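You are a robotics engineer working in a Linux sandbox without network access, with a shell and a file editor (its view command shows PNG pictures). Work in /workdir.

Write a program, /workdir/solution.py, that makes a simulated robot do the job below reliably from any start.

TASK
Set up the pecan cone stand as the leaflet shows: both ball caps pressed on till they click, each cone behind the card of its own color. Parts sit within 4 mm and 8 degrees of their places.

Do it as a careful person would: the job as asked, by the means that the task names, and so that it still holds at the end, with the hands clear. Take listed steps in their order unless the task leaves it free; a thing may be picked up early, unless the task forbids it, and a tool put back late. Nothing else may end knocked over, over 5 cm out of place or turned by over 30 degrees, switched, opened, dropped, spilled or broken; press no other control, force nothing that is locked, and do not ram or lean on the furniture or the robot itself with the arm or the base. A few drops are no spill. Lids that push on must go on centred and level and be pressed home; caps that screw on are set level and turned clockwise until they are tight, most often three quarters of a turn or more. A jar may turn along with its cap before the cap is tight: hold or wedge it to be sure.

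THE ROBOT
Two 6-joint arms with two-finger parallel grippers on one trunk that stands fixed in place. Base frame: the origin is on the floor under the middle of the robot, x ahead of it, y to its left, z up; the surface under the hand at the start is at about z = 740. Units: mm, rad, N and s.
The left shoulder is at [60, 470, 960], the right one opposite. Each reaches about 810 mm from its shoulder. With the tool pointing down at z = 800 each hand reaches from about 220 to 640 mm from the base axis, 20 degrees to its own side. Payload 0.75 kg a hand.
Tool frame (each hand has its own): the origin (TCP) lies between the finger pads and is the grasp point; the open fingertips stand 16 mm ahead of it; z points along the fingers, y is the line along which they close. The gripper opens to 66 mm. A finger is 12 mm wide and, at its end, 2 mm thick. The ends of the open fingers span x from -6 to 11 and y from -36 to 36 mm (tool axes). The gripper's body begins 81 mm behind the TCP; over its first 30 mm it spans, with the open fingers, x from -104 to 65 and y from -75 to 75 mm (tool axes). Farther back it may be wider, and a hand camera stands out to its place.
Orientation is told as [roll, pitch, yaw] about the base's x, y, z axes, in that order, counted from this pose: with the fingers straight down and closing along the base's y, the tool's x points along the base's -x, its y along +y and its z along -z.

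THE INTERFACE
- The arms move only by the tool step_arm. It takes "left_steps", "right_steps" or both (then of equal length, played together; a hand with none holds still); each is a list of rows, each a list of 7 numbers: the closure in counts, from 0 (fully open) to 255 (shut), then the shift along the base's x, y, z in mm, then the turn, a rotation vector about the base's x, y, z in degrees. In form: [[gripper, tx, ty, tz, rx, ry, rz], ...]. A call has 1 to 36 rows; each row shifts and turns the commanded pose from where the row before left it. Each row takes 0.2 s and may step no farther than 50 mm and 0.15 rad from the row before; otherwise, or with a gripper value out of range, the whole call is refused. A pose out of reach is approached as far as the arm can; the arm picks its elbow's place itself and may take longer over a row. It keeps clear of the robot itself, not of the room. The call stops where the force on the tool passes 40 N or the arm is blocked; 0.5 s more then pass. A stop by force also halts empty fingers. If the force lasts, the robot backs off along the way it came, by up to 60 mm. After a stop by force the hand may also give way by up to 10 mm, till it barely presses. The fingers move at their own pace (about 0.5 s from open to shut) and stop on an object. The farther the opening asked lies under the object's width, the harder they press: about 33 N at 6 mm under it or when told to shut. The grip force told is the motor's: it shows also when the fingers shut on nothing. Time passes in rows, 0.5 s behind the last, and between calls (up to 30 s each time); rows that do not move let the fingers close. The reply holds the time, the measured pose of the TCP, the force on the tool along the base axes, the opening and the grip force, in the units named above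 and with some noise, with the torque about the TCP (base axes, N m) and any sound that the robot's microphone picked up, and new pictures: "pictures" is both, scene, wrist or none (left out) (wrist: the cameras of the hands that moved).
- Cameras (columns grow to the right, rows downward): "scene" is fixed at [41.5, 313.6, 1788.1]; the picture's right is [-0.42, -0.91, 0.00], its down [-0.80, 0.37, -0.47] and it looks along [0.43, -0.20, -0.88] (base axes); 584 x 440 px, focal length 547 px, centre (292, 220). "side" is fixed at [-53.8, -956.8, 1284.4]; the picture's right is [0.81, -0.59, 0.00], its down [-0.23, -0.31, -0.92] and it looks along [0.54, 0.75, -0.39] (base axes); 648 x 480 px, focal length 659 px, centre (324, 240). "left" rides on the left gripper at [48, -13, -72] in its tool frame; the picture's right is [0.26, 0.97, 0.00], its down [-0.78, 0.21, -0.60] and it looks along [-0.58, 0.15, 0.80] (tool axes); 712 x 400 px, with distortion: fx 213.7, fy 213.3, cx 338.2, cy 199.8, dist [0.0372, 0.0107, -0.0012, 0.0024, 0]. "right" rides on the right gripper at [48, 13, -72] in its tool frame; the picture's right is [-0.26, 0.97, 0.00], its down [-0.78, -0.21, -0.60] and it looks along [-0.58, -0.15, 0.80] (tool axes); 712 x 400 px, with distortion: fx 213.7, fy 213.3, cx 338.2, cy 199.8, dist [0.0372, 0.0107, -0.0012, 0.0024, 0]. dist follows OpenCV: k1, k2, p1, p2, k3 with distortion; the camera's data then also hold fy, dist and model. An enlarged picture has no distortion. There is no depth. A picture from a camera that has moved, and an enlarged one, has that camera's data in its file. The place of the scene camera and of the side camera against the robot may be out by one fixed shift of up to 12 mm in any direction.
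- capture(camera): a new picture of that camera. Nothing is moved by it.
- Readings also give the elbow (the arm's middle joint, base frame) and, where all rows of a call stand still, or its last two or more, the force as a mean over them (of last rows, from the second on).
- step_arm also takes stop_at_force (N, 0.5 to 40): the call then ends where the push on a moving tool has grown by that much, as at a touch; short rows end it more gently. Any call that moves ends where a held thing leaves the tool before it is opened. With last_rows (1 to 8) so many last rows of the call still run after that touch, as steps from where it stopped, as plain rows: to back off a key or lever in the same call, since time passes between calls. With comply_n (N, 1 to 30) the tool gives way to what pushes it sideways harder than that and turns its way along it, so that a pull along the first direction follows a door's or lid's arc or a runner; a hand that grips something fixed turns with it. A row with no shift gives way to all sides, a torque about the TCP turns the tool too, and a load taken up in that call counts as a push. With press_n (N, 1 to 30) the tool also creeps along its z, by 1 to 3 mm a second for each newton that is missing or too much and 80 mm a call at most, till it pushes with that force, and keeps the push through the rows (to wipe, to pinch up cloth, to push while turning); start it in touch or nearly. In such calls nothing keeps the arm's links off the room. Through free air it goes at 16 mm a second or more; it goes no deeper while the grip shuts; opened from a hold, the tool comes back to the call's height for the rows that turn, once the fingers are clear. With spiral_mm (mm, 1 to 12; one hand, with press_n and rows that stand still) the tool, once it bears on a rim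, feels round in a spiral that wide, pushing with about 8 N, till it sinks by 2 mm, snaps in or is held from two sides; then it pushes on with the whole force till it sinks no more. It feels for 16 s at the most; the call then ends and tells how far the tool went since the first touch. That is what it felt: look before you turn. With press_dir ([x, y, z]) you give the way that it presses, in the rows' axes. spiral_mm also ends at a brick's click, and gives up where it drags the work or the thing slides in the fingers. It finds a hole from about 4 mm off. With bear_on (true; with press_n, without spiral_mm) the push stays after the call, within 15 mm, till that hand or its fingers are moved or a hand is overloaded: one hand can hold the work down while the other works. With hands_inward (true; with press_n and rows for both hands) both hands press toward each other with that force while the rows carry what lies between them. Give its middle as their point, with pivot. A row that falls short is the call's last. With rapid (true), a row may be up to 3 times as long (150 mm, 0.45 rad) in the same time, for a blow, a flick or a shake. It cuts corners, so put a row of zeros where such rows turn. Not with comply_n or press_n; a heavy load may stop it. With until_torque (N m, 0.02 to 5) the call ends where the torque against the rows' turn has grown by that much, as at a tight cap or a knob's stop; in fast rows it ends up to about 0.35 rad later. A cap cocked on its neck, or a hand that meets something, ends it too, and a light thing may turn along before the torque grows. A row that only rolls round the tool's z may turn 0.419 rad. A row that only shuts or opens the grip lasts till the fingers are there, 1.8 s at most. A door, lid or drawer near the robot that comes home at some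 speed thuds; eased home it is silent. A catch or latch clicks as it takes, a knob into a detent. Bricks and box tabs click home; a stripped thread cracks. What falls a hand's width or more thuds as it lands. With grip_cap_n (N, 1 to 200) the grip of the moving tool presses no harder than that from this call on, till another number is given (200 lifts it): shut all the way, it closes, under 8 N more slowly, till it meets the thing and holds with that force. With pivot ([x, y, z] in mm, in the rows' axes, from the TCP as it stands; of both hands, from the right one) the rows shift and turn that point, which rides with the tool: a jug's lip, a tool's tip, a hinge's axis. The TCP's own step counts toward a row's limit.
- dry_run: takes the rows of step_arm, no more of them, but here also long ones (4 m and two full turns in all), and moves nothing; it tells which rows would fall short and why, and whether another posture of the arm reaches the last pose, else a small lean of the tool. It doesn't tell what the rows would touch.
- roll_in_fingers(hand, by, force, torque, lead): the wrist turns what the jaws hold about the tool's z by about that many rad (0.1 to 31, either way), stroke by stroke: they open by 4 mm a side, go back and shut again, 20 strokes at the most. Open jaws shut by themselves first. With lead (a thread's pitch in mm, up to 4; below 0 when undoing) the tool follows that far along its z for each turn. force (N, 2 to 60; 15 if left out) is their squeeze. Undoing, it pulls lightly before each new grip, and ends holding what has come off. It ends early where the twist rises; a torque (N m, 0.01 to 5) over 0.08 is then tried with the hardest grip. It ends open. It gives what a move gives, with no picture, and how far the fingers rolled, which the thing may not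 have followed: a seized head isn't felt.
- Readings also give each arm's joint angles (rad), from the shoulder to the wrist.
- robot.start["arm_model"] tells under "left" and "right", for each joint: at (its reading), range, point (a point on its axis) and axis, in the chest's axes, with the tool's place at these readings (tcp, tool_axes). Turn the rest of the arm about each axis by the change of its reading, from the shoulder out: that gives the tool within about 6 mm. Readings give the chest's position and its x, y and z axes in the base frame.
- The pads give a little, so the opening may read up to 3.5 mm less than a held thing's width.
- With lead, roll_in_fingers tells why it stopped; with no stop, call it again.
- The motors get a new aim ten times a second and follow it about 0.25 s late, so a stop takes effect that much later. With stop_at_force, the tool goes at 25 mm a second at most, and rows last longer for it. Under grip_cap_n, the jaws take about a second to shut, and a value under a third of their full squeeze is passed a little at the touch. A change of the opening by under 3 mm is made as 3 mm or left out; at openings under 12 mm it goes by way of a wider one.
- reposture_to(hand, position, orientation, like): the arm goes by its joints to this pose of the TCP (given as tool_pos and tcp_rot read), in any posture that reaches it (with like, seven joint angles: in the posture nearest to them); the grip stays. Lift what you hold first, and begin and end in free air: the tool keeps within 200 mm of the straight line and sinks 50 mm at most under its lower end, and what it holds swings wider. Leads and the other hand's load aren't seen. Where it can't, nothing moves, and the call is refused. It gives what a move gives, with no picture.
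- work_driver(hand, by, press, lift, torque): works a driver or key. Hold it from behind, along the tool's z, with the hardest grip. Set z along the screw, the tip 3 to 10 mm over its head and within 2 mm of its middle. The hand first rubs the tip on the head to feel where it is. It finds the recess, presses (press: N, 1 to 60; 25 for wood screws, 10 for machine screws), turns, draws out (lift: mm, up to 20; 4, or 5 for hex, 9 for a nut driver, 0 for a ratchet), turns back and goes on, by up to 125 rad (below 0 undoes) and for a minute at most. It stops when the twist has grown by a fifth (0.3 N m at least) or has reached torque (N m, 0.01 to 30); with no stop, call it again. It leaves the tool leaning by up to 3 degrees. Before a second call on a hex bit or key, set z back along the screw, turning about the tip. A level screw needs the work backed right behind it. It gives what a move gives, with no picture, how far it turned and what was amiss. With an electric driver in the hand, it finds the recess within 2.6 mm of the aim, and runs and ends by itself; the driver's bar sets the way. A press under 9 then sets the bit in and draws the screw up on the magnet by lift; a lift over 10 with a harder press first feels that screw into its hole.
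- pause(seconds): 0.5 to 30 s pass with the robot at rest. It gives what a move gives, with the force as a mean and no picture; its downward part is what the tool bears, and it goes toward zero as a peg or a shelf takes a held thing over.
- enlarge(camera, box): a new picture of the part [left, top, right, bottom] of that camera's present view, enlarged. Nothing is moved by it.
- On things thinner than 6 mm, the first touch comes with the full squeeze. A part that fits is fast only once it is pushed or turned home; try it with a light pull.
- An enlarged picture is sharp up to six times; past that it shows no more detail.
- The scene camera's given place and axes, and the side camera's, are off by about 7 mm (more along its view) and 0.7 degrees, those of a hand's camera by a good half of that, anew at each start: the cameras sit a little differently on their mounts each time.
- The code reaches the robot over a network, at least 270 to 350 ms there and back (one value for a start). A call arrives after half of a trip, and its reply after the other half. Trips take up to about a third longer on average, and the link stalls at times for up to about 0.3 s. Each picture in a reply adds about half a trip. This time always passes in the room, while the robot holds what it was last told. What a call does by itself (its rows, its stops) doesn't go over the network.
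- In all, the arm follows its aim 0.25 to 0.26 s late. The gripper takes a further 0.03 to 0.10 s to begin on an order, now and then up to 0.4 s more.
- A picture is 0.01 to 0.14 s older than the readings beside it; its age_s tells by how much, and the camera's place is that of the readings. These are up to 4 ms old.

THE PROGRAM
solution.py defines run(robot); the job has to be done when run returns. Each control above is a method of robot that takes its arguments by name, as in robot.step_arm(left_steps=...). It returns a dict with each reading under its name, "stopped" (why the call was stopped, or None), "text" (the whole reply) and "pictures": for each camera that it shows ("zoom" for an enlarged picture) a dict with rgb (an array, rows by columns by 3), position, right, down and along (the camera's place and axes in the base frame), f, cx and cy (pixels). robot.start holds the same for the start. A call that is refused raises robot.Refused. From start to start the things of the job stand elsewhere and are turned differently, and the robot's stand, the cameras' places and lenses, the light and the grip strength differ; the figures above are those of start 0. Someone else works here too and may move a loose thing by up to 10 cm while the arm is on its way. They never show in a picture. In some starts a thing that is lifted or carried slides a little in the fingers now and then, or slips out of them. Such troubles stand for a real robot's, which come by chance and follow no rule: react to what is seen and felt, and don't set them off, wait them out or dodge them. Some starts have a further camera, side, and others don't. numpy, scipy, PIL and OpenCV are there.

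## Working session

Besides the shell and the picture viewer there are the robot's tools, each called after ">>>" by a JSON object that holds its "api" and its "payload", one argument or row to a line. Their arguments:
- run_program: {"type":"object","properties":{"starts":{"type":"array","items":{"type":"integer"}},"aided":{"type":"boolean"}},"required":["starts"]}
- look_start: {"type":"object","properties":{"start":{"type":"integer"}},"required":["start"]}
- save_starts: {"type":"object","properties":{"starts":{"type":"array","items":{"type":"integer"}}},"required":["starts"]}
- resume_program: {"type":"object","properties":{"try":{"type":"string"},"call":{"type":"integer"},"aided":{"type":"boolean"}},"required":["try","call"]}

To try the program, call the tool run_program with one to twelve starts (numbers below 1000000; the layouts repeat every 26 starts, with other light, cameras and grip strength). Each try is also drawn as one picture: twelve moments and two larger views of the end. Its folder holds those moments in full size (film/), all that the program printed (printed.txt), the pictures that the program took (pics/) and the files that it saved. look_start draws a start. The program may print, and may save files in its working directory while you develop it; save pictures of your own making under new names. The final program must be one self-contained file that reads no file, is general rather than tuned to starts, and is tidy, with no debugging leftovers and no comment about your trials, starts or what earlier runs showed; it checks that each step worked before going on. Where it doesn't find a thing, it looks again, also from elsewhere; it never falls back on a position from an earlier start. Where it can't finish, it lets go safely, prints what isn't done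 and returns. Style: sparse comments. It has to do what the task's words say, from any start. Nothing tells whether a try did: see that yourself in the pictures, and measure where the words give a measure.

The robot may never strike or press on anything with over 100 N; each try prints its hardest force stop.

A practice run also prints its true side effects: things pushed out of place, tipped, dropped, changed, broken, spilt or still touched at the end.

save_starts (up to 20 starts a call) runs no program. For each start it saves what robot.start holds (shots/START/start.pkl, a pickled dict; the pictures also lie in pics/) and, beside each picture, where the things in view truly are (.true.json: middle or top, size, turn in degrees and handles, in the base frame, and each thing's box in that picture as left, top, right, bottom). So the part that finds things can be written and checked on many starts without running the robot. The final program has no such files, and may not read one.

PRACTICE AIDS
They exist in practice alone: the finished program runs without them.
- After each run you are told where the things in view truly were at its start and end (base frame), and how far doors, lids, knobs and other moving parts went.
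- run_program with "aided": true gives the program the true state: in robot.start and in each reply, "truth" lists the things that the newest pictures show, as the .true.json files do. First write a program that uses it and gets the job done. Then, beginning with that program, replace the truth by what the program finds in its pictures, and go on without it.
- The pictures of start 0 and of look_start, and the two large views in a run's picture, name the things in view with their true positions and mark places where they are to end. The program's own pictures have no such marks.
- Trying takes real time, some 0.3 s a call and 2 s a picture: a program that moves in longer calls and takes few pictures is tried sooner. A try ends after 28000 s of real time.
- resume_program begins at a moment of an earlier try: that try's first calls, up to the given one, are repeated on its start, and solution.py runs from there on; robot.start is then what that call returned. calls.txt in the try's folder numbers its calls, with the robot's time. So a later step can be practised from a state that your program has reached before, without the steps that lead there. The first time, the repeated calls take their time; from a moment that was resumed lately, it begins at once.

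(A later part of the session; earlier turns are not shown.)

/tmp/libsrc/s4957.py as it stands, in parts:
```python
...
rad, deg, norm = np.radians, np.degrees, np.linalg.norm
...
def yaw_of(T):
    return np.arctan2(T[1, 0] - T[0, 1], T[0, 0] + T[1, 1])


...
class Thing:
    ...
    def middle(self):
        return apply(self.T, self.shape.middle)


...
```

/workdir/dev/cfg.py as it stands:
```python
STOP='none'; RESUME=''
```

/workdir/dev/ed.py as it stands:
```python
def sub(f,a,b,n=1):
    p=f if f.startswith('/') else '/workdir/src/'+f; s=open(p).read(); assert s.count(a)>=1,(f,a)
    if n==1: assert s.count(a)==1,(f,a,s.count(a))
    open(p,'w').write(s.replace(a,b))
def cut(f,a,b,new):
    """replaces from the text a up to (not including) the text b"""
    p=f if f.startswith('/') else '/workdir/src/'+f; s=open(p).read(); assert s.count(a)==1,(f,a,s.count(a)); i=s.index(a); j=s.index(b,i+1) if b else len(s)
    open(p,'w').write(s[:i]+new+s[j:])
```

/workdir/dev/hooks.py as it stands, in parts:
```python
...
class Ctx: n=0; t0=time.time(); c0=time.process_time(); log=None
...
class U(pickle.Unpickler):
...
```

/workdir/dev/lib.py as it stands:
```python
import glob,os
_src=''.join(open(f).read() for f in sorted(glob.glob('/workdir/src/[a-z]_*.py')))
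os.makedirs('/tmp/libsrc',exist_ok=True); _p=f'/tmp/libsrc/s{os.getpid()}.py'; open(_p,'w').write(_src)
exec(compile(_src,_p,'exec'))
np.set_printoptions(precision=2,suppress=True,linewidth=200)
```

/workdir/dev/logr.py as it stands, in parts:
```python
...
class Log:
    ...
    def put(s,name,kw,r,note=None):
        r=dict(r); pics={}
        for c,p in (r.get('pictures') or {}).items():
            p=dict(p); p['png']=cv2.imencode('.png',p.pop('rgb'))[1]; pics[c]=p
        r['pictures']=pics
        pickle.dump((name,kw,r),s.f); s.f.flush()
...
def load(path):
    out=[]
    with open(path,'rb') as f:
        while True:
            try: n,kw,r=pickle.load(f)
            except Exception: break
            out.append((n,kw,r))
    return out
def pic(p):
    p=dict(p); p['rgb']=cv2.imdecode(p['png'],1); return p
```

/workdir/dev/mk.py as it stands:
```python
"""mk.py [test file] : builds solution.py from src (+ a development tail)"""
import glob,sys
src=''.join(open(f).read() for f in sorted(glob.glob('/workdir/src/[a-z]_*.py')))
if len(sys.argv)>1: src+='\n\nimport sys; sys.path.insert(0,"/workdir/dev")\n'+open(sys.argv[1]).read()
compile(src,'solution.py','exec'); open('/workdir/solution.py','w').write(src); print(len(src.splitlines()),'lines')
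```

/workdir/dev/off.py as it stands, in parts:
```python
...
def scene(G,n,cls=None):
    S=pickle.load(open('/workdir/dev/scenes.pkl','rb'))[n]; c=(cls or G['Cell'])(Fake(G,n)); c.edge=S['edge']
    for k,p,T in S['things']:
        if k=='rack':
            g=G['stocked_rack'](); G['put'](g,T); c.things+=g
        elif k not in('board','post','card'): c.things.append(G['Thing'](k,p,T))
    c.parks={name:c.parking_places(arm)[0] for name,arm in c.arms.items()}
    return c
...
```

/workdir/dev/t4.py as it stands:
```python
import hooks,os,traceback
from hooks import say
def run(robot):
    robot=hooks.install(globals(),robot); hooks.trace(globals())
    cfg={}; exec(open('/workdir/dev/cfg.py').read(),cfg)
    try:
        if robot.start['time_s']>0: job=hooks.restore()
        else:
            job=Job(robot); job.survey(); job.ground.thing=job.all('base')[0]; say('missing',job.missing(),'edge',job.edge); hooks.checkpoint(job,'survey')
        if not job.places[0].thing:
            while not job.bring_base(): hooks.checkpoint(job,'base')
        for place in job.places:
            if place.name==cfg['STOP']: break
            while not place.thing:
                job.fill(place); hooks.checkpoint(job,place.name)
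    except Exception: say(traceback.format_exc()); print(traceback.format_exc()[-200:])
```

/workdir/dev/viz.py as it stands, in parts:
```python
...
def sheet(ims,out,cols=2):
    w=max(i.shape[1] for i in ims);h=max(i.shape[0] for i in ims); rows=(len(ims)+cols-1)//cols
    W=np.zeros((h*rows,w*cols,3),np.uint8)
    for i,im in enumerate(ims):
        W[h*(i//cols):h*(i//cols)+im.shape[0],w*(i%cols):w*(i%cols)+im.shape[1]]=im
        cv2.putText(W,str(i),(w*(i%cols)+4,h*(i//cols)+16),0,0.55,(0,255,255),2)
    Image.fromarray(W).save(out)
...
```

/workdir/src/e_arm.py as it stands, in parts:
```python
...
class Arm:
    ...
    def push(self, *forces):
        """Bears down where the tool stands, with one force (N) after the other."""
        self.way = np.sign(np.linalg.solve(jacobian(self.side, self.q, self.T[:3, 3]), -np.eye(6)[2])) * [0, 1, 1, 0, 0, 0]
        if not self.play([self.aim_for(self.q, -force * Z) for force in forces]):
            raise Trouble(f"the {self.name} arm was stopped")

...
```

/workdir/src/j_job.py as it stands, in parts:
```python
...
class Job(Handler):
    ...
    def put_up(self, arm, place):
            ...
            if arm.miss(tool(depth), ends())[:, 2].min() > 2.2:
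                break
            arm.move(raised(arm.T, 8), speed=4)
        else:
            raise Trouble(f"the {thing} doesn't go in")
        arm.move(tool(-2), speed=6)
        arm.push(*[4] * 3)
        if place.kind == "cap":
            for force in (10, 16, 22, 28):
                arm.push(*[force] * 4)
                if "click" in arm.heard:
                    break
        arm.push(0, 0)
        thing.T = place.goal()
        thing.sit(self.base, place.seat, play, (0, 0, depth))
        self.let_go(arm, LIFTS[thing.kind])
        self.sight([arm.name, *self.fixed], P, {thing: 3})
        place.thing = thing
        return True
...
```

View /workdir/runs/025_start0/film.png

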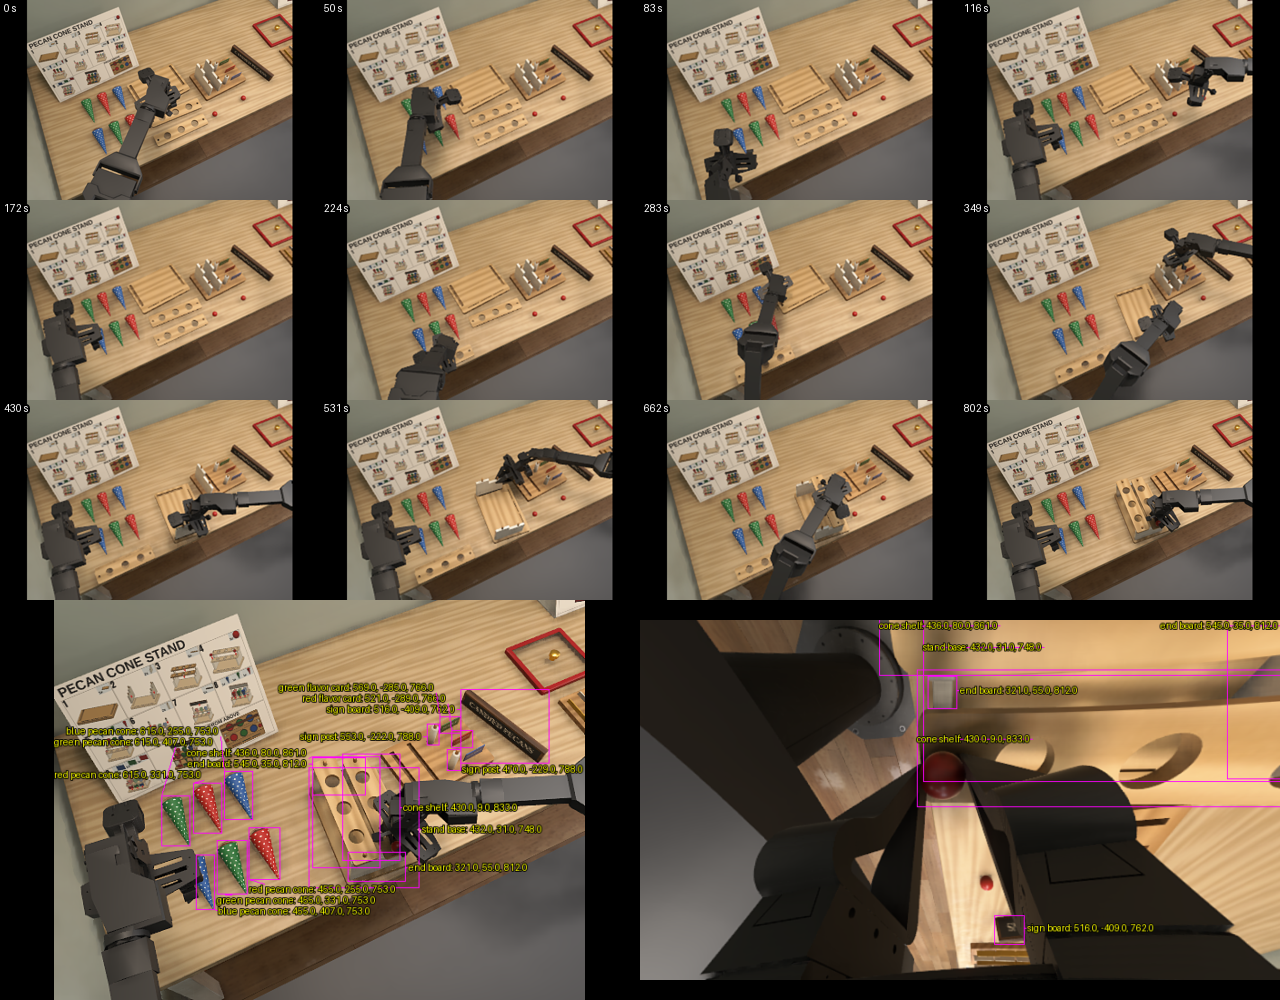

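```bash
cd /workdir; cat > /tmp/e3.py <<'E'
import sys; sys.path.insert(0,'/workdir/dev')
from logr import load
L=load('/workdir/runs/025_start0/log.pkl')
for n,kw,r in L[-3:]:
    print({k:v for k,v in r.items() if k not in('pictures',)})
from ed import *
sub('j_job.py','''            for force in (10, 16, 22, 28):
                arm.push(*[force] * 4)
                if "click" in arm.heard:''','''            for force in (9, 13, 16, 19, 22, 25, 28):
                arm.push(*[force] * 3)
                if "snap" in arm.heard or "click" in arm.heard:''')
E
python3 /tmp/e3.py | cut -c1-1500; python3 dev/mk.py dev/t4.py
```

```text
{'stopped': None, 'text': "time_s: 798.5\nleft_tool_pos: [325.0, 441.4, 1066.6]\nleft_tcp_rot: [-0.051, 0.001, -0.117]\nleft_contact_force: [2.8, 0.4, -0.1]\nleft_mean force: [0.97, -0.32, 0.05]\nleft_moment: [0.04, -0.04, 0.02]\nleft_gripper_width: 65.9\nleft_grip_force: 0.0\nleft_joint angles: [0.07, -0.304, 0.0, 1.868, 0.049, 1.583, -0.047]\nleft_elbow: [26.9, 472.0, 1264.1]\nright_tool_pos: [321.3, 17.1, 857.1]\nright_tcp_rot: [0.021, -0.026, -1.344]\nright_contact_force: [2.4, 5.5, 19.0]\nright_mean force: [2.0, 4.33, 18.36]\nright_moment: [-0.01, 0.15, -0.02]\nright_gripper_width: 22.0\nright_grip_force: 33.1\nright_joint angles: [1.091, 0.824, 0.0, 0.962, -0.033, 1.361, 2.44]\nright_elbow: [180.0, -239.0, 1120.1]\nright joints allow a turn about the tool's z of: [0.524, -5.411]\nchest position: [-0.1, 0.2, 959.9]\nchest axes: [[1.0, 0.0, 0.0002], [0.0, 1.0, 0.0], [-0.0002, 0.0, 1.0]]\nheard: snap", 'time_s': 798.5, 'left_tool_pos': [325.0, 441.4, 1066.6], 'left_tcp_rot': [-0.051, 0.001, -0.117], 'left_contact_force': [2.8, 0.4, -0.1], 'left_mean force': [0.97, -0.32, 0.05], 'left_moment': [0.04, -0.04, 0.02], 'left_gripper_width': 65.9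, 'left_grip_force': 0.0, 'left_joint angles': [0.07, -0.304, 0.0, 1.868, 0.049, 1.583, -0.047], 'left_elbow': [26.9, 472.0, 1264.1], 'right_tool_pos': [321.3, 17.1, 857.1], 'right_tcp_rot': [0.021, -0.026, -1.344], 'right_contact_force': [2.4, 5.5, 19.0], 'right_mean force': [2.0, 4.33, 18.36], 'right_moment': [-0.01, 0.15, -0.02], 'righ
{'stopped': None, 'text': "time_s: 800.2\nleft_tool_pos: [325.0, 441.4, 1066.6]\nleft_tcp_rot: [-0.051, 0.001, -0.117]\nleft_contact_force: [1.4, -0.4, -0.3]\nleft_mean force: [1.07, -0.01, -0.26]\nleft_moment: [0.01, -0.01, 0.02]\nleft_gripper_width: 65.9\nleft_grip_force: 0.0\nleft_joint angles: [0.07, -0.304, 0.0, 1.868, 0.051, 1.583, -0.047]\nleft_elbow: [26.9, 472.0, 1264.1]\nright_tool_pos: [320.1, 15.9, 852.0]\nright_tcp_rot: [0.011, -0.03, -1.344]\nright_contact_force: [-1.5, -2.6, 23.5]\nright_mean force: [-0.83, -1.26, 23.01]\nright_moment: [0.43, -0.28, -0.03]\nright_gripper_width: 21.5\nright_grip_force: 33.2\nright_joint angles: [1.089, 0.831, 0.0, 0.965, -0.028, 1.361, 2.438]\nright_elbow: [180.9, -238.0, 1118.0]\nright joints allow a turn about the tool's z of: [0.524, -5.411]\nchest position: [-0.1, 0.2, 959.9]\nchest axes: [[1.0, 0.0, 0.0002], [0.0, 1.0, 0.0], [-0.0002, 0.0, 1.0]]", 'time_s': 800.2, 'left_tool_pos': [325.0, 441.4, 1066.6], 'left_tcp_rot': [-0.051, 0.001, -0.117], 'left_contact_force': [1.4, -0.4, -0.3], 'left_mean force': [1.07, -0.01, -0.26], 'left_moment': [0.01, -0.01, 0.02], 'left_gripper_width': 65.9, 'left_grip_force': 0.0, 'left_joint angles': [0.07, -0.304, 0.0, 1.868, 0.051, 1.583, -0.047], 'left_elbow': [26.9, 472.0, 1264.1], 'right_tool_pos': [320.1, 15.9, 852.0], 'right_tcp_rot': [0.011, -0.03, -1.344], 'right_contact_force': [-1.5, -2.6, 23.5], 'right_mean force': [-0.83, -1.26, 23.01], 'right_moment':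 [0.43, -0.28, -0.03], 'righ
{'stopped': 'stopped in row 4 (right hand): the force on the tool passed its limit at 40 N (the readings are from after the stop); the commanded pose is now the measured one', 'text': "time_s: 801.7\nleft_tool_pos: [324.9, 441.4, 1066.6]\nleft_tcp_rot: [-0.051, 0.001, -0.117]\nleft_contact_force: [-0.1, -0.1, 0.9]\nleft_mean force: [0.67, -0.09, 0.13]\nleft_moment: [0.03, 0.08, 0.01]\nleft_gripper_width: 65.9\nleft_grip_force: 0.0\nleft_joint angles: [0.07, -0.304, 0.0, 1.868, 0.051, 1.583, -0.047]\nleft_elbow: [26.9, 472.0, 1264.1]\nright_tool_pos: [320.3, 16.0, 852.2]\nright_tcp_rot: [0.012, -0.028, -1.344]\nright_contact_force: [1.8, 4.3, 4.3]\nright_mean force: [6.1, 10.36, 37.19]\nright_moment: [-0.09, -0.02, 0.03]\nright_gripper_width: 21.5\nright_grip_force: 32.5\nright_joint angles: [1.089, 0.829, 0.0, 0.965, -0.028, 1.36, 2.438]\nright_elbow: [181.0, -238.2, 1118.9]\nright joints allow a turn about the tool's z of: [0.524, -5.411]\nchest position: [0.0, 0.2, 959.9]\nchest axes: [[1.0, 0.0, 0.0001], [0.0, 1.0, 0.0], [-0.0001, 0.0, 1.0]]\nheard: pop\nstops so far: 1, the hardest at 40 N\nstopped in row 4 (right hand): the force on the tool passed its limit at 40 N (the readings are from after the stop); the commanded pose is now the measured one", 'time_s': 801.7, 'left_tool_pos': [324.9, 441.4, 1066.6], 'left_tcp_rot': [-0.051, 0.001, -0.117], 'left_contact_force': [-0.1, -0.1, 0.9], 'left_mean force': [0.67, -0.09, 0.13], 'left_moment': [0.03, 0.08, 0.01], 'left_grip
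2021 lines
```

>>> {"api": "resume_program", "payload": {
  "try": "022_start0",
  "call": 290
}}

```text
start 0: the program ran to its end; ended at 890 s after 67 calls; force stops 0; side effects: none; picture: runs/026_start0/film.png
truly, at the start (base frame, mm): stand base middle [592.0, 70.0, 748.0], turned -85.0 degrees; end board middle [510.0, -123.0, 812.0], turned -86.0 degrees; cone shelf middle [355.0, 70.0, 745.0], turned -90.0 degrees; sign post middle [558.0, -220.0, 788.0], turned -86.0 degrees; end board middle [513.0, -173.0, 812.0], turned -86.0 degrees; cone shelf middle [441.0, 55.0, 745.0], turned -92.0 degrees; sign post middle [474.0, -225.0, 788.0], turned -86.0 degrees; sign board middle [516.0, -409.0, 762.0], turned -164.0 degrees; red pecan cone middle [455.0, 255.0, 753.0], turned -90.0 degrees; red pecan cone middle [615.0, 331.0, 753.0], turned -90.0 degrees; red flavor card middle [524.0, -286.0, 766.0], turned -86.0 degrees; green pecan cone middle [455.0, 331.0, 753.0], turned -90.0 degrees; green pecan cone middle [615.0, 407.0, 753.0], turned -90.0 degrees; green flavor card middle [572.0, -283.0, 766.0], turned -86.0 degrees; blue pecan cone middle [455.0, 407.0, 753.0], turned -90.0 degrees; blue pecan cone middle [615.0, 255.0, 753.0], turned -90.0 degrees
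truly, at the end (base frame, mm): stand base middle [432.0, 31.0, 748.0], turned -5.0 degrees; end board middle [545.0, 35.0, 812.0], turned -5.0 degrees; cone shelf middle [436.0, 80.0, 861.0], turned -5.0 degrees; sign post middle [553.0, -222.0, 788.0], turned -85.0 degrees; end board middle [322.0, 55.0, 812.0], turned -5.0 degrees; cone shelf middle [430.0, 9.0, 833.0], turned -5.0 degrees; sign post middle [470.0, -229.0, 788.0], turned -85.0 degrees; sign board middle [516.0, -409.0, 762.0], turned -164.0 degrees; red pecan cone middle [455.0, 255.0, 753.0], turned -90.0 degrees; red pecan cone middle [615.0, 331.0, 753.0], turned -90.0 degrees; red flavor card middle [521.0, -289.0, 766.0], turned -85.0 degrees; green pecan cone middle [455.0, 331.0, 753.0], turned -90.0 degrees; green pecan cone middle [615.0, 407.0, 753.0], turned -90.0 degrees; green flavor card middle [569.0, -285.0, 766.0], turned -85.0 degrees; blue pecan cone middle [455.0, 406.0, 753.0], turned -89.0 degrees; blue pecan cone middle [615.0, 255.0, 753.0], turned -90.0 degrees
elf.follow(sum(paths, []))
    ~~~~~~~~~~~^^^^^^^^^^^^^^^^
  File "solution.py", line 978, in follow
    raise Trouble(f"the {self.name} arm was stopped")
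<run_path>.Trouble: the left arm was stopped
```

```bash
cd /workdir; cut -c1-330 runs/026_start0/dev.txt; ls runs/026_start0/looks
```

```text
[0] resume /workdir/runs/022_start0/ck/290.pkl 1.0723944133469792
[290] grasp right cap at [ 357. -100.  740.] lean 0
[291] set_fingers 36 -> 36.1
[294] look1 right0.96 cap 0.86 d[-0.8  0.3  0. ] [0. 0. 0.] rb[-1.1  0.4  0.2]0.13 0.1s
[295] descend miss [0.2 0.6 0.1] [-0.  -0.1 -0. ] z 797.8 way [ 1.  1.  1.  1. -1.  1.]
[296] move miss [0.2 0.8 0.8] [ 0.1 -0.1 -0. ] z 762.1 F [-0.7, -1.0, 3.1]
[297] set_fingers 0 -> 22.0
[298] move miss [1.3 1.2 1.4] [ 0.5 -0.2  0.1] z 773.5 F [1.8, 4.4, -6.5]
[299] move miss [0.6 0.5 0.5] [ 0.2 -0.3  0. ] z 797.9 F [1.8, 0.8, -5.7]
[299] put_up right left ball cap
[303] look2 right0.64,scene0.93,side0.82 cap 0.83 d[0.7 1.1 0.7] [ 0.1 -0.1  0. ] | base 0.79 d[-0.1  0.2  0. ] [-0.   0.   0.2] rb[0.7 0.8 0.1]0.14 2.1s
[304] descend miss [-0.8 -1.5 -0.9] [ 0.   0.2 -0.1] z 875.2 way [ 1.  1.  1.  1. -1.  1.]
[307] look3 right0.65,scene0.95,side0.80 cap 0.87 d[-0.1  0.1  0. ] [-0.1  0.  -0. ] | base 0.80 d[-0.1 -0.   0. ] [-0.  -0.   0.1] rb[0.6 1.1 0.5]0.07 1.9s
[308] descend miss [-0.3  0.7  0.5] [-0.1  0.1  0.1] z 874.1 way [ 1.  1.  1.  1. -1.  1.]
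[309] move miss [-0.4  0.4 -0.6] [-0.2  0.1  0.1] z 866.2 F [0.7, 1.7, 3.7]
[310] move miss [-1.1 -0.2 -3.7] [-0.3  0.2  0.2] z 861.3 F [3.0, 3.9, 12.0]
[311] push (4, 4, 4) at [321.7  18.9 861.3] F [2.3, 5.7, 11.0] w 22.0 
[312] push (9, 9, 9) at [321.6  18.9 861.3] F [0.1, -0.4, 9.8] w 22.0 
[313] push (13, 13, 13) at [321.5  18.8 861.1] F [3.1, 7.2, 15.9] w 22.0 
[314] !! None ['heard: snap']
[314] push (16, 16, 16) at [321.2  18.5 860. ] F [2.5, 5.3, 18.8] w 22.0 
[315] push (0, 0) at [321.1  18.6 860. ] F [-3.5, -6.7, 3.5] w 22.0 
[316] set_fingers 36 -> 35.9
[317] move miss [-0.  -1.1 -0.2] [-0.3  0.  -0.2] z 893.9 F [2.1, 3.9, -4.3]
[320] look4 right0.75,scene0.91,side0.83 cap 0.89 d[0.3 0.  1.1] [0.1 0.1 0.2] rb[0.7 0.6 1.3]0.21 0.9s
[320] CHECKPOINT left ball cap wall 62s
[320] grasp right cap at [ 369. -263.  740.] lean 30
[321] set_fingers 36 -> 35.9
[323] look5 right0.82 cap 0.89 d[-0.1  0.5  0. ] [0. 0. 0.] rb[-0.2  0.7 -0.7]0.19 0.1s
[324] descend miss [ 0.2 -0.5 -0.8] [0.  0.2 0.1] z 798.9 way [ 1.  1.  1. -1. -1.  1.]
[325] move miss [ 0.8  0.3 -0.1] [ 0.2 -0.1 -0.1] z 763.1 F [-4.8, -5.2, 3.5]
[326] set_fingers 0 -> 22.4
[327] move miss [-0.3 -0.2  0.8] [ 0.1 -0.  -0.2] z 775.1 F [4.4, 4.6, -7.3]
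[328] move miss [0.7 0.6 0.9] [ 0.1 -0.2 -0.1] z 799.2 F [2.6, 2.5, -5.4]
[328] put_up right right ball cap
[332] look6 right0.80,scene0.82,side0.80 cap 0.59 d[ 0.6  1.1 -0. ] [-0.1  0.1 -0. ] | base 0.81 d[ 0.2 -0.   0. ] [-0.  -0.  -0.1] rb[ 0.4  0.3 -0.3]0.13 2.1s
[333] descend miss [ 0.1  0.1 -0.5] [-0.1 -0.2 -0. ] z 876.5 way [ 1.  1.  1.  1. -1. -1.]
[336] look7 right0.80,scene0.82,side0.80 cap 0.62 d[ 0.1 -0.  -0.2] [-0.1  0.  -0. ] | base 0.80 d[0.1 0.1 0. ] [-0.  0.  0.] rb[ 0.3  0.4 -0.4]0.13 2.4s
[337] descend miss [0.2 0.  0.8] [ 0.1 -0.3  0.1] z 875.3 way [ 1.  1.  1.  1. -1. -1.]
[338] move miss [0.1 0.1 0.4] [ 0.2 -0.1  0. ] z 866.7 F [-0.9, -0.7, 3.2]
[339] move miss [-1.5 -0.3 -3.3] [-0.2  0.4 -0. ] z 862.3 F [4.2, 4.4, 7.0]
[340] push (4, 4, 4) at [542.9  -1.6 862.2] F [-4.2, -4.7, 4.6] w 22.4 
[341] push (9, 9, 9) at [542.7  -1.6 862.1] F [2.0, 0.8, 10.6] w 22.4 
[342] !! None ['heard: snap']
[342] push (13, 13, 13) at [541.9  -2.  861. ] F [3.0, 1.8, 16.1] w 22.4 
[343] push (0, 0) at [542.   -1.9 861.2] F [-10.4, -10.4, 2.9] w 22.4 
[344] set_fingers 36 -> 35.5
[345] move miss [ 0.9 -1.   3.2] [ 0.  -0.3 -0.4] z 889.6 F [1.7, 1.0, -4.9]
[348] look8 right0.84,scene0.83,side0.81 cap 0.83 d[0.2 0.  0.4] [0.1 0.1 0. ] rb[ 0.2  0.3 -0.2]0.10 1.0s
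[348] CHECKPOINT right ball cap wall 113s
[348] grasp left blue cone at [398. 411. 741.] lean 19
[349] set_fingers 58 -> 58.0
[351] look9 left0.89 blue cone 0.91 d[-1.1 -0.3  0. ] [-0.   0.   0.3] lb[0.1 0.4 0.8]0.38 0.2s
[352] descend miss [-0.5 -1.1  0.3] [-0.3  0.3 -0. ] z 809.1 way [ 1.  1.  1.  1. -1.  1.]
[353] descend miss [ 0.1 -0.6  0.1] [ 0.1 -0.  -0.1] z 809.2 way [ 1.  1.  1.  1. -1.  1.]
[354] move miss [2.3 0.5 1.5] [ 0.1 -0.4 -0.2] z 767.8 F [-3.8, 0.9, 3.1]
[355] set_fingers 0 -> 41.2
[356] move miss [0.6 0.6 1.9] [-0.1 -0.3 -0.2] z 777.4 F [8.4, -0.7, -5.6]
[357] !! stopped in row 6 (left hand): the held thing left the tool; the commanded pose is now the measured one ['stopped in row 6 (left hand): the held thing left the tool; the commanded pose is now the measured one']
[357] Traceback (most recent call last):
  File "solution.py", line 2020, in run
    job.fill(place); hooks.checkpoint(job,place.name)
    ~~~~~~~~^^^^^^^
  File "solution.py", line 1928, in fill
    self.take(arm, thing, hold)
    ~~~~~~~~~^^^^^^^^^^^^^^^^^^
  File "solution.py", line 1713, in take
    arm.move(raised(arm.T, grips.rise - 10), speed=10)
    ~~~~~~~~^^^^^^^^^^^^^^^^^^^^^^^^^^^^^^^^^^^^^^^^^^
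  File "/workdir/dev/hooks.py", line 65, in g
    r=f(self,*a,**k)
  File "solution.py", line 994, in move
    self.follow(sum(paths, []))
    ~~~~~~~~~~~^^^^^^^^^^^^^^^^
  File "solution.py", line 978, in follow
    raise Trouble(f"the {self.name} arm was stopped")
<run_path>.Trouble: the left arm was stopped

001.jpg
002.jpg
003.jpg
004.jpg
005.jpg
006.jpg
007.jpg
008.jpg
009.jpg
```

```bash
cd /workdir; ls runs/026_start0/film runs/026_start0; python3 - <<'E'
import sys; sys.path.insert(0,'/workdir/dev')
from logr import load
L=load('/workdir/runs/026_start0/log.pkl')
for n,kw,r in L[-4:]:
    print(n,{k:v for k,v in r.items() if k.startswith('left') or k=='time_s'})
from PIL import Image
a=Image.open('/workdir/runs/026_start0/film.png').crop((0,600,1280,1000)); b=Image.open('/workdir/runs/026_start0/looks/009.jpg')
W=Image.new('RGB',(1280,400+b.size[1])); W.paste(a,(0,0)); W.paste(b,(0,400)); W.save('/tmp/a.png')
E
```

```text
runs/026_start0:
calls.txt
ck
dev.txt
film
film.png
log.pkl
looks
pics
printed.txt
solution.py

runs/026_start0/film:
00_742s.png
01_742s.png
02_785s.png
03_785s.png
04_785s.png
05_828s.png
06_828s.png
07_873s.png
08_873s.png
09_873s.png
10_890s.png
11_890s.png
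step_arm {'time_s': 881.8, 'left_tool_pos': [493.5, 406.6, 767.2], 'left_tcp_rot': [-0.068, 0.344, -0.023], 'left_contact_force': [-3.8, 0.9, 3.1], 'left_moment': [0.1, 0.18, -0.03], 'left_gripper_width': 58.0, 'left_grip_force': 0.1, 'left_joint angles': [0.103, 0.803, 0.0, 1.374, 0.098, 1.306, 0.049], 'left_elbow': [315.9, 443.9, 1126.2], "left joints allow a turn about the tool's z of": [2.967, -2.967]}
step_arm {'time_s': 885.2, 'left_tool_pos': [492.8, 405.8, 765.8], 'left_tcp_rot': [-0.068, 0.348, -0.026], 'left_contact_force': [-1.9, -0.2, 4.1], 'left_mean force': [-3.38, 0.61, 3.15], 'left_moment': [-0.04, 0.17, 0.02], 'left_gripper_width': 41.2, 'left_grip_force': 9.7, 'left_joint angles': [0.105, 0.806, 0.0, 1.374, 0.099, 1.306, 0.047], 'left_elbow': [316.0, 442.9, 1125.1], "left joints allow a turn about the tool's z of": [2.967, -2.967]}
step_arm {'time_s': 887.5, 'left_tool_pos': [492.1, 405.1, 776.8], 'left_tcp_rot': [-0.068, 0.353, -0.024], 'left_contact_force': [8.4, -0.7, -5.6], 'left_moment': [0.02, -0.22, -0.02], 'left_gripper_width': 41.2, 'left_grip_force': 9.9, 'left_joint angles': [0.106, 0.785, 0.0, 1.374, 0.099, 1.332, 0.051], 'left_elbow': [313.0, 443.1, 1129.9], "left joints allow a turn about the tool's z of": [2.967, -2.967]}
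step_arm {'time_s': 889.9, 'left_tool_pos': [490.3, 403.2, 805.8], 'left_tcp_rot': [-0.072, 0.361, -0.026], 'left_contact_force': [-1.0, -0.7, -0.3], 'left_moment': [-0.07, -0.1, 0.06], 'left_gripper_width': 25.5, 'left_grip_force': 0.0, 'left_joint angles': [0.108, 0.733, 0.0, 1.367, 0.103, 1.4, 0.059], 'left_elbow': [304.0, 444.0, 1143.1], "left joints allow a turn about the tool's z of": [2.967, -2.967]}
```

View /tmp/a.png

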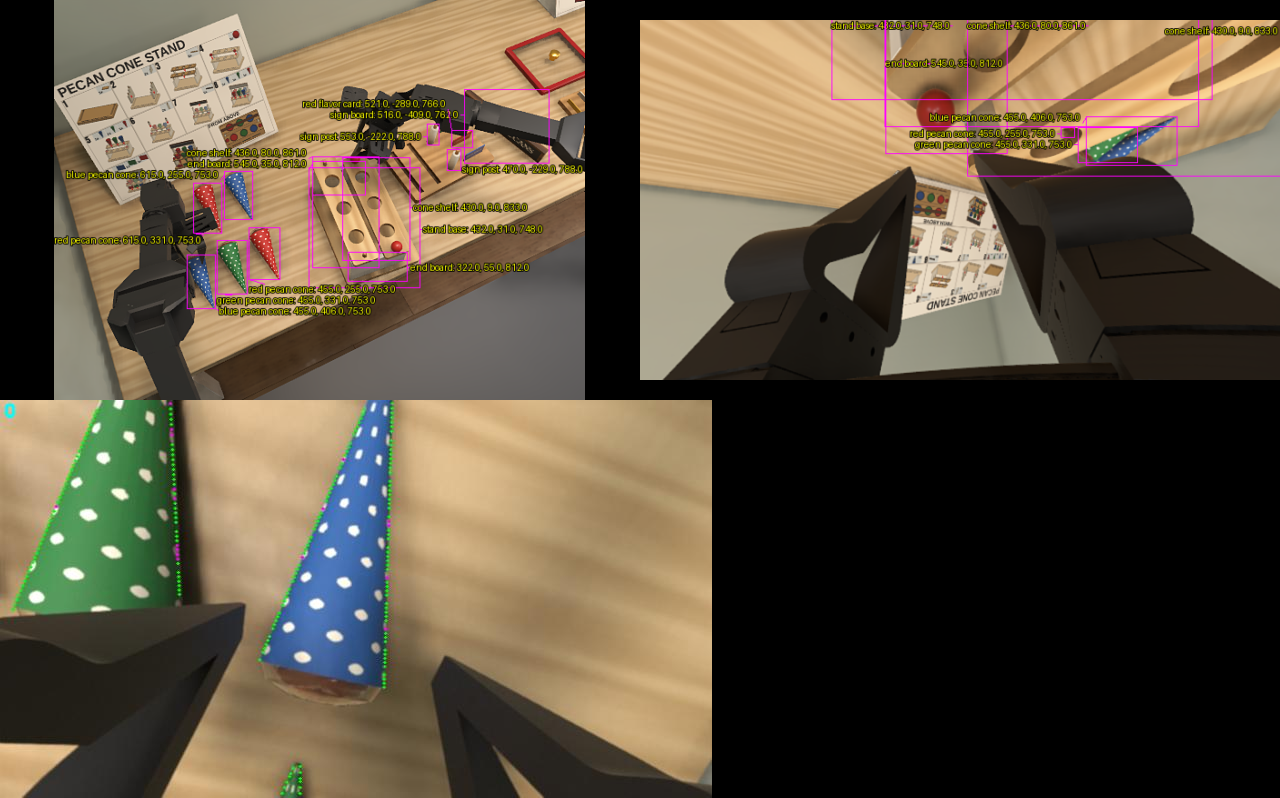

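```bash
cd /workdir; for s in 29 30; do echo == $s; grep -v "descend\|move miss\|^ " runs/022_start$s/dev.txt | cut -c1-200 | head -24; done; cat > /tmp/c1.py <<'E'
import sys,glob,json; sys.path.insert(0,'/workdir/dev')
from lib import *
import hooks
hooks.Ctx.G=globals()
for s in (29,30):
    f=sorted(glob.glob(f'/workdir/runs/022_start{s}/ck/*.pkl'),key=lambda f:int(f.split('/')[-1][:-4]))[0]
    job=hooks.U(open(f,'rb')).load()
    print(s,f,[(t.kind,t.middle.round(0),round(deg(yaw_of(t.T)))) for t in job.things if t.kind in('shelf','base')])
    for p in glob.glob(f'/workdir/shots/{s%26}/**/*scene.true.json',recursive=True):
        J=json.load(open(p)); print([x for x in (J if isinstance(J,list) else J.get('things',J)) if 'shelf' in str(x)])
E
python3 /tmp/c1.py | cut -c1-600
```

```text
== 29
[44] missing [] edge 237.0
[44] CHECKPOINT survey wall 255s
[44] grasp left shelf at [391.  97. 740.] lean 10
[45] set_fingers 66 -> 66.0
[47] look1 left0.93 shelf 0.92 d[ 0.  -0.2  0. ] [ 0.   0.  -0.1] lb[ 0.7  0.1 -0.4]0.14 0.2s
[52] set_fingers 0 -> 53.2
[54] lay [273. 330. 740.]
[59] look2 left0.80,scene0.74,side0.62 shelf 0.57 d[ 2.9 -0.3  0.4] [-0.5 -0.1  0.5] lb[ 2.   0.  -0.1]0.28 1.7s
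[62] set_fingers 66 -> 66.0
[64] look3 left0.90 shelf 0.88 d[-0.6 -1.9  0. ] [ 0.   0.  -0.6] lb[ 1.   0.2 -0.4]0.14 0.2s
[64] CHECKPOINT base wall 307s
[64] grasp left shelf at [393.  28. 740.] lean 10
[65] set_fingers 66 -> 66.0
[67] look4 left0.31 shelf 0.02 d[ 0.4 -0.3  0. ] [0.  0.  1.2] lb[-0.1  0.2 -0.5]0.07 0.3s
[67] Traceback (most recent call last):
<run_path>.Trouble: the shelf isn't to be seen where it should be

== 30
[45] missing [] edge 291.0
[45] CHECKPOINT survey wall 233s
[45] grasp left shelf at [354.  64. 740.] lean 10
[46] set_fingers 66 -> 66.0
[48] look1 left0.86 shelf 0.79 d[-5.1 -0.6  0. ] [ 0.   0.  -0.5] lb[-0.3 -0.1  0.5]0.24 0.8s
[51] set_fingers 0 -> 53.0
[53] lay [327. 330. 740.]
[58] look2 left0.78,scene0.91,side0.85 shelf 0.75 d[-1.9 -0.1  0.2] [-0.1  0.5 -0.5] lb[-1.   0.1  0. ]0.34 1.5s
[61] set_fingers 66 -> 66.0
[63] look3 left0.82 shelf 0.75 d[-0.4  0.6  0. ] [ 0.   0.  -0.3] lb[-0.5 -0.2 -0.5]0.20 0.8s
[63] CHECKPOINT base wall 292s
[63] grasp left shelf at [444.  73. 740.] lean 10
[64] set_fingers 66 -> 66.0
[66] look4 left0.98 shelf 0.98 d[-0.   0.2  0. ] [ 0.  0. -0.] lb[ 0.2 -0.1 -0. ]0.19 0.1s
[70] set_fingers 0 -> 53.0
[72] lay [316. 331. 750.]
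[76] look5 left0.89,scene0.92,side0.90 shelf 0.90 d[-0.6  1.9  0.3] [-0.2  0.5  0. ] lb[-1.3  0.5 -0.1]0.05 0.5s
[79] set_fingers 66 -> 65.6
[81] look6 left0.84 shelf 0.97 d[1.3 0.5 0. ] [ 0.   0.  -0.7] lb[-1.4  0.6 -0.2]0.11 0.3s
[81] CHECKPOINT base wall 336s
[81] slide base 14 to [420.  60.] -8
[81] grasp left base at [615. 105. 740.] lean 15
[82] set_fingers 17.5 -> 17.3
[84] look7 left0.97 base 0.98 d[-0.1 -0.2  0. ] [ 0.   0.  -0.1] lb[-0.5 -0.6 -0.7]0.06 0.3s
29 /workdir/runs/022_start29/ck/44.pkl [('base', array([578.,  -6., 748.]), -179), ('shelf', array([393.,  28., 745.]), 92), ('shelf', array([391.,  97., 745.]), 92)]
[{'name': 'cone shelf', 'centre': [309.0, 26.0, 745.0], 'size': [250.0, 54.0, 10.0], 'yaw': -85.0, 'tilt': 0, 'foot_top_z': [740.0, 750.0], 'box': [206, 254, 265, 314]}, {'name': 'cone shelf', 'centre': [397.0, 28.0, 745.0], 'size': [250.0, 54.0, 10.0], 'yaw': -88.0, 'tilt': 0, 'foot_top_z': [740.0, 750.0], 'box': [232, 239, 271, 278]}]
30 /workdir/runs/022_start30/ck/45.pkl [('base', array([616., 105., 748.]), 81), ('shelf', array([354.,  64., 745.]), 89), ('shelf', array([444.,  73., 745.]), 88)]
[{'name': 'cone shelf', 'centre': [357.0, 64.0, 745.0], 'size': [250.0, 54.0, 10.0], 'yaw': -91.0, 'tilt': 0, 'foot_top_z': [740.0, 750.0], 'box': [347, 218, 429, 298]}, {'name': 'cone shelf', 'centre': [447.0, 73.0, 745.0], 'size': [250.0, 54.0, 10.0], 'yaw': -92.0, 'tilt': 0, 'foot_top_z': [740.0, 750.0], 'box': [300, 195, 396, 264]}]
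```

```bash
cd /workdir; export OMP_NUM_THREADS=1; cat > /tmp/c2.py <<'E'
import sys,glob,json; sys.path.insert(0,'/workdir/dev')
from lib import *
import hooks; from logr import load,pic; from viz import draw,sheet
hooks.Ctx.G=globals()
job=hooks.U(open('/workdir/runs/022_start30/ck/45.pkl','rb')).load()
L=load('/workdir/runs/022_start30/log.pkl'); ims=[]
for i,(n,kw,r) in enumerate(L[:60]):
    if n=='enlarge' and (i<8 or i>36):
        print(i,kw); ims.append(cv2.putText(pic(r['pictures']['zoom'])['rgb'].copy(),f'call {i}',(40,30),0,.8,(255,255,0),2))
sheet([cv2.resize(i,None,fx=.6,fy=.6) for i in ims],'/tmp/a.png',3)
E
python3 /tmp/c2.py
```

```text
6 {'camera': 'scene', 'box': [179, 99, 389, 257]}
7 {'camera': 'scene', 'box': [156, 172, 406, 360]}
37 {'camera': 'right', 'box': [114, 1, 582, 263]}
39 {'camera': 'right', 'box': [114, 1, 582, 263]}
41 {'camera': 'right', 'box': [114, 1, 582, 263]}
43 {'camera': 'side', 'box': [101, 155, 404, 379]}
44 {'camera': 'side', 'box': [230, 158, 534, 383]}
45 {'camera': 'side', 'box': [343, 161, 648, 387]}
48 {'camera': 'left', 'box': [166, 0, 567, 225]}
56 {'camera': 'left', 'box': [0, 0, 712, 400]}
57 {'camera': 'scene', 'box': [150, 114, 285, 215]}
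58 {'camera': 'side', 'box': [159, 284, 315, 400]}
```

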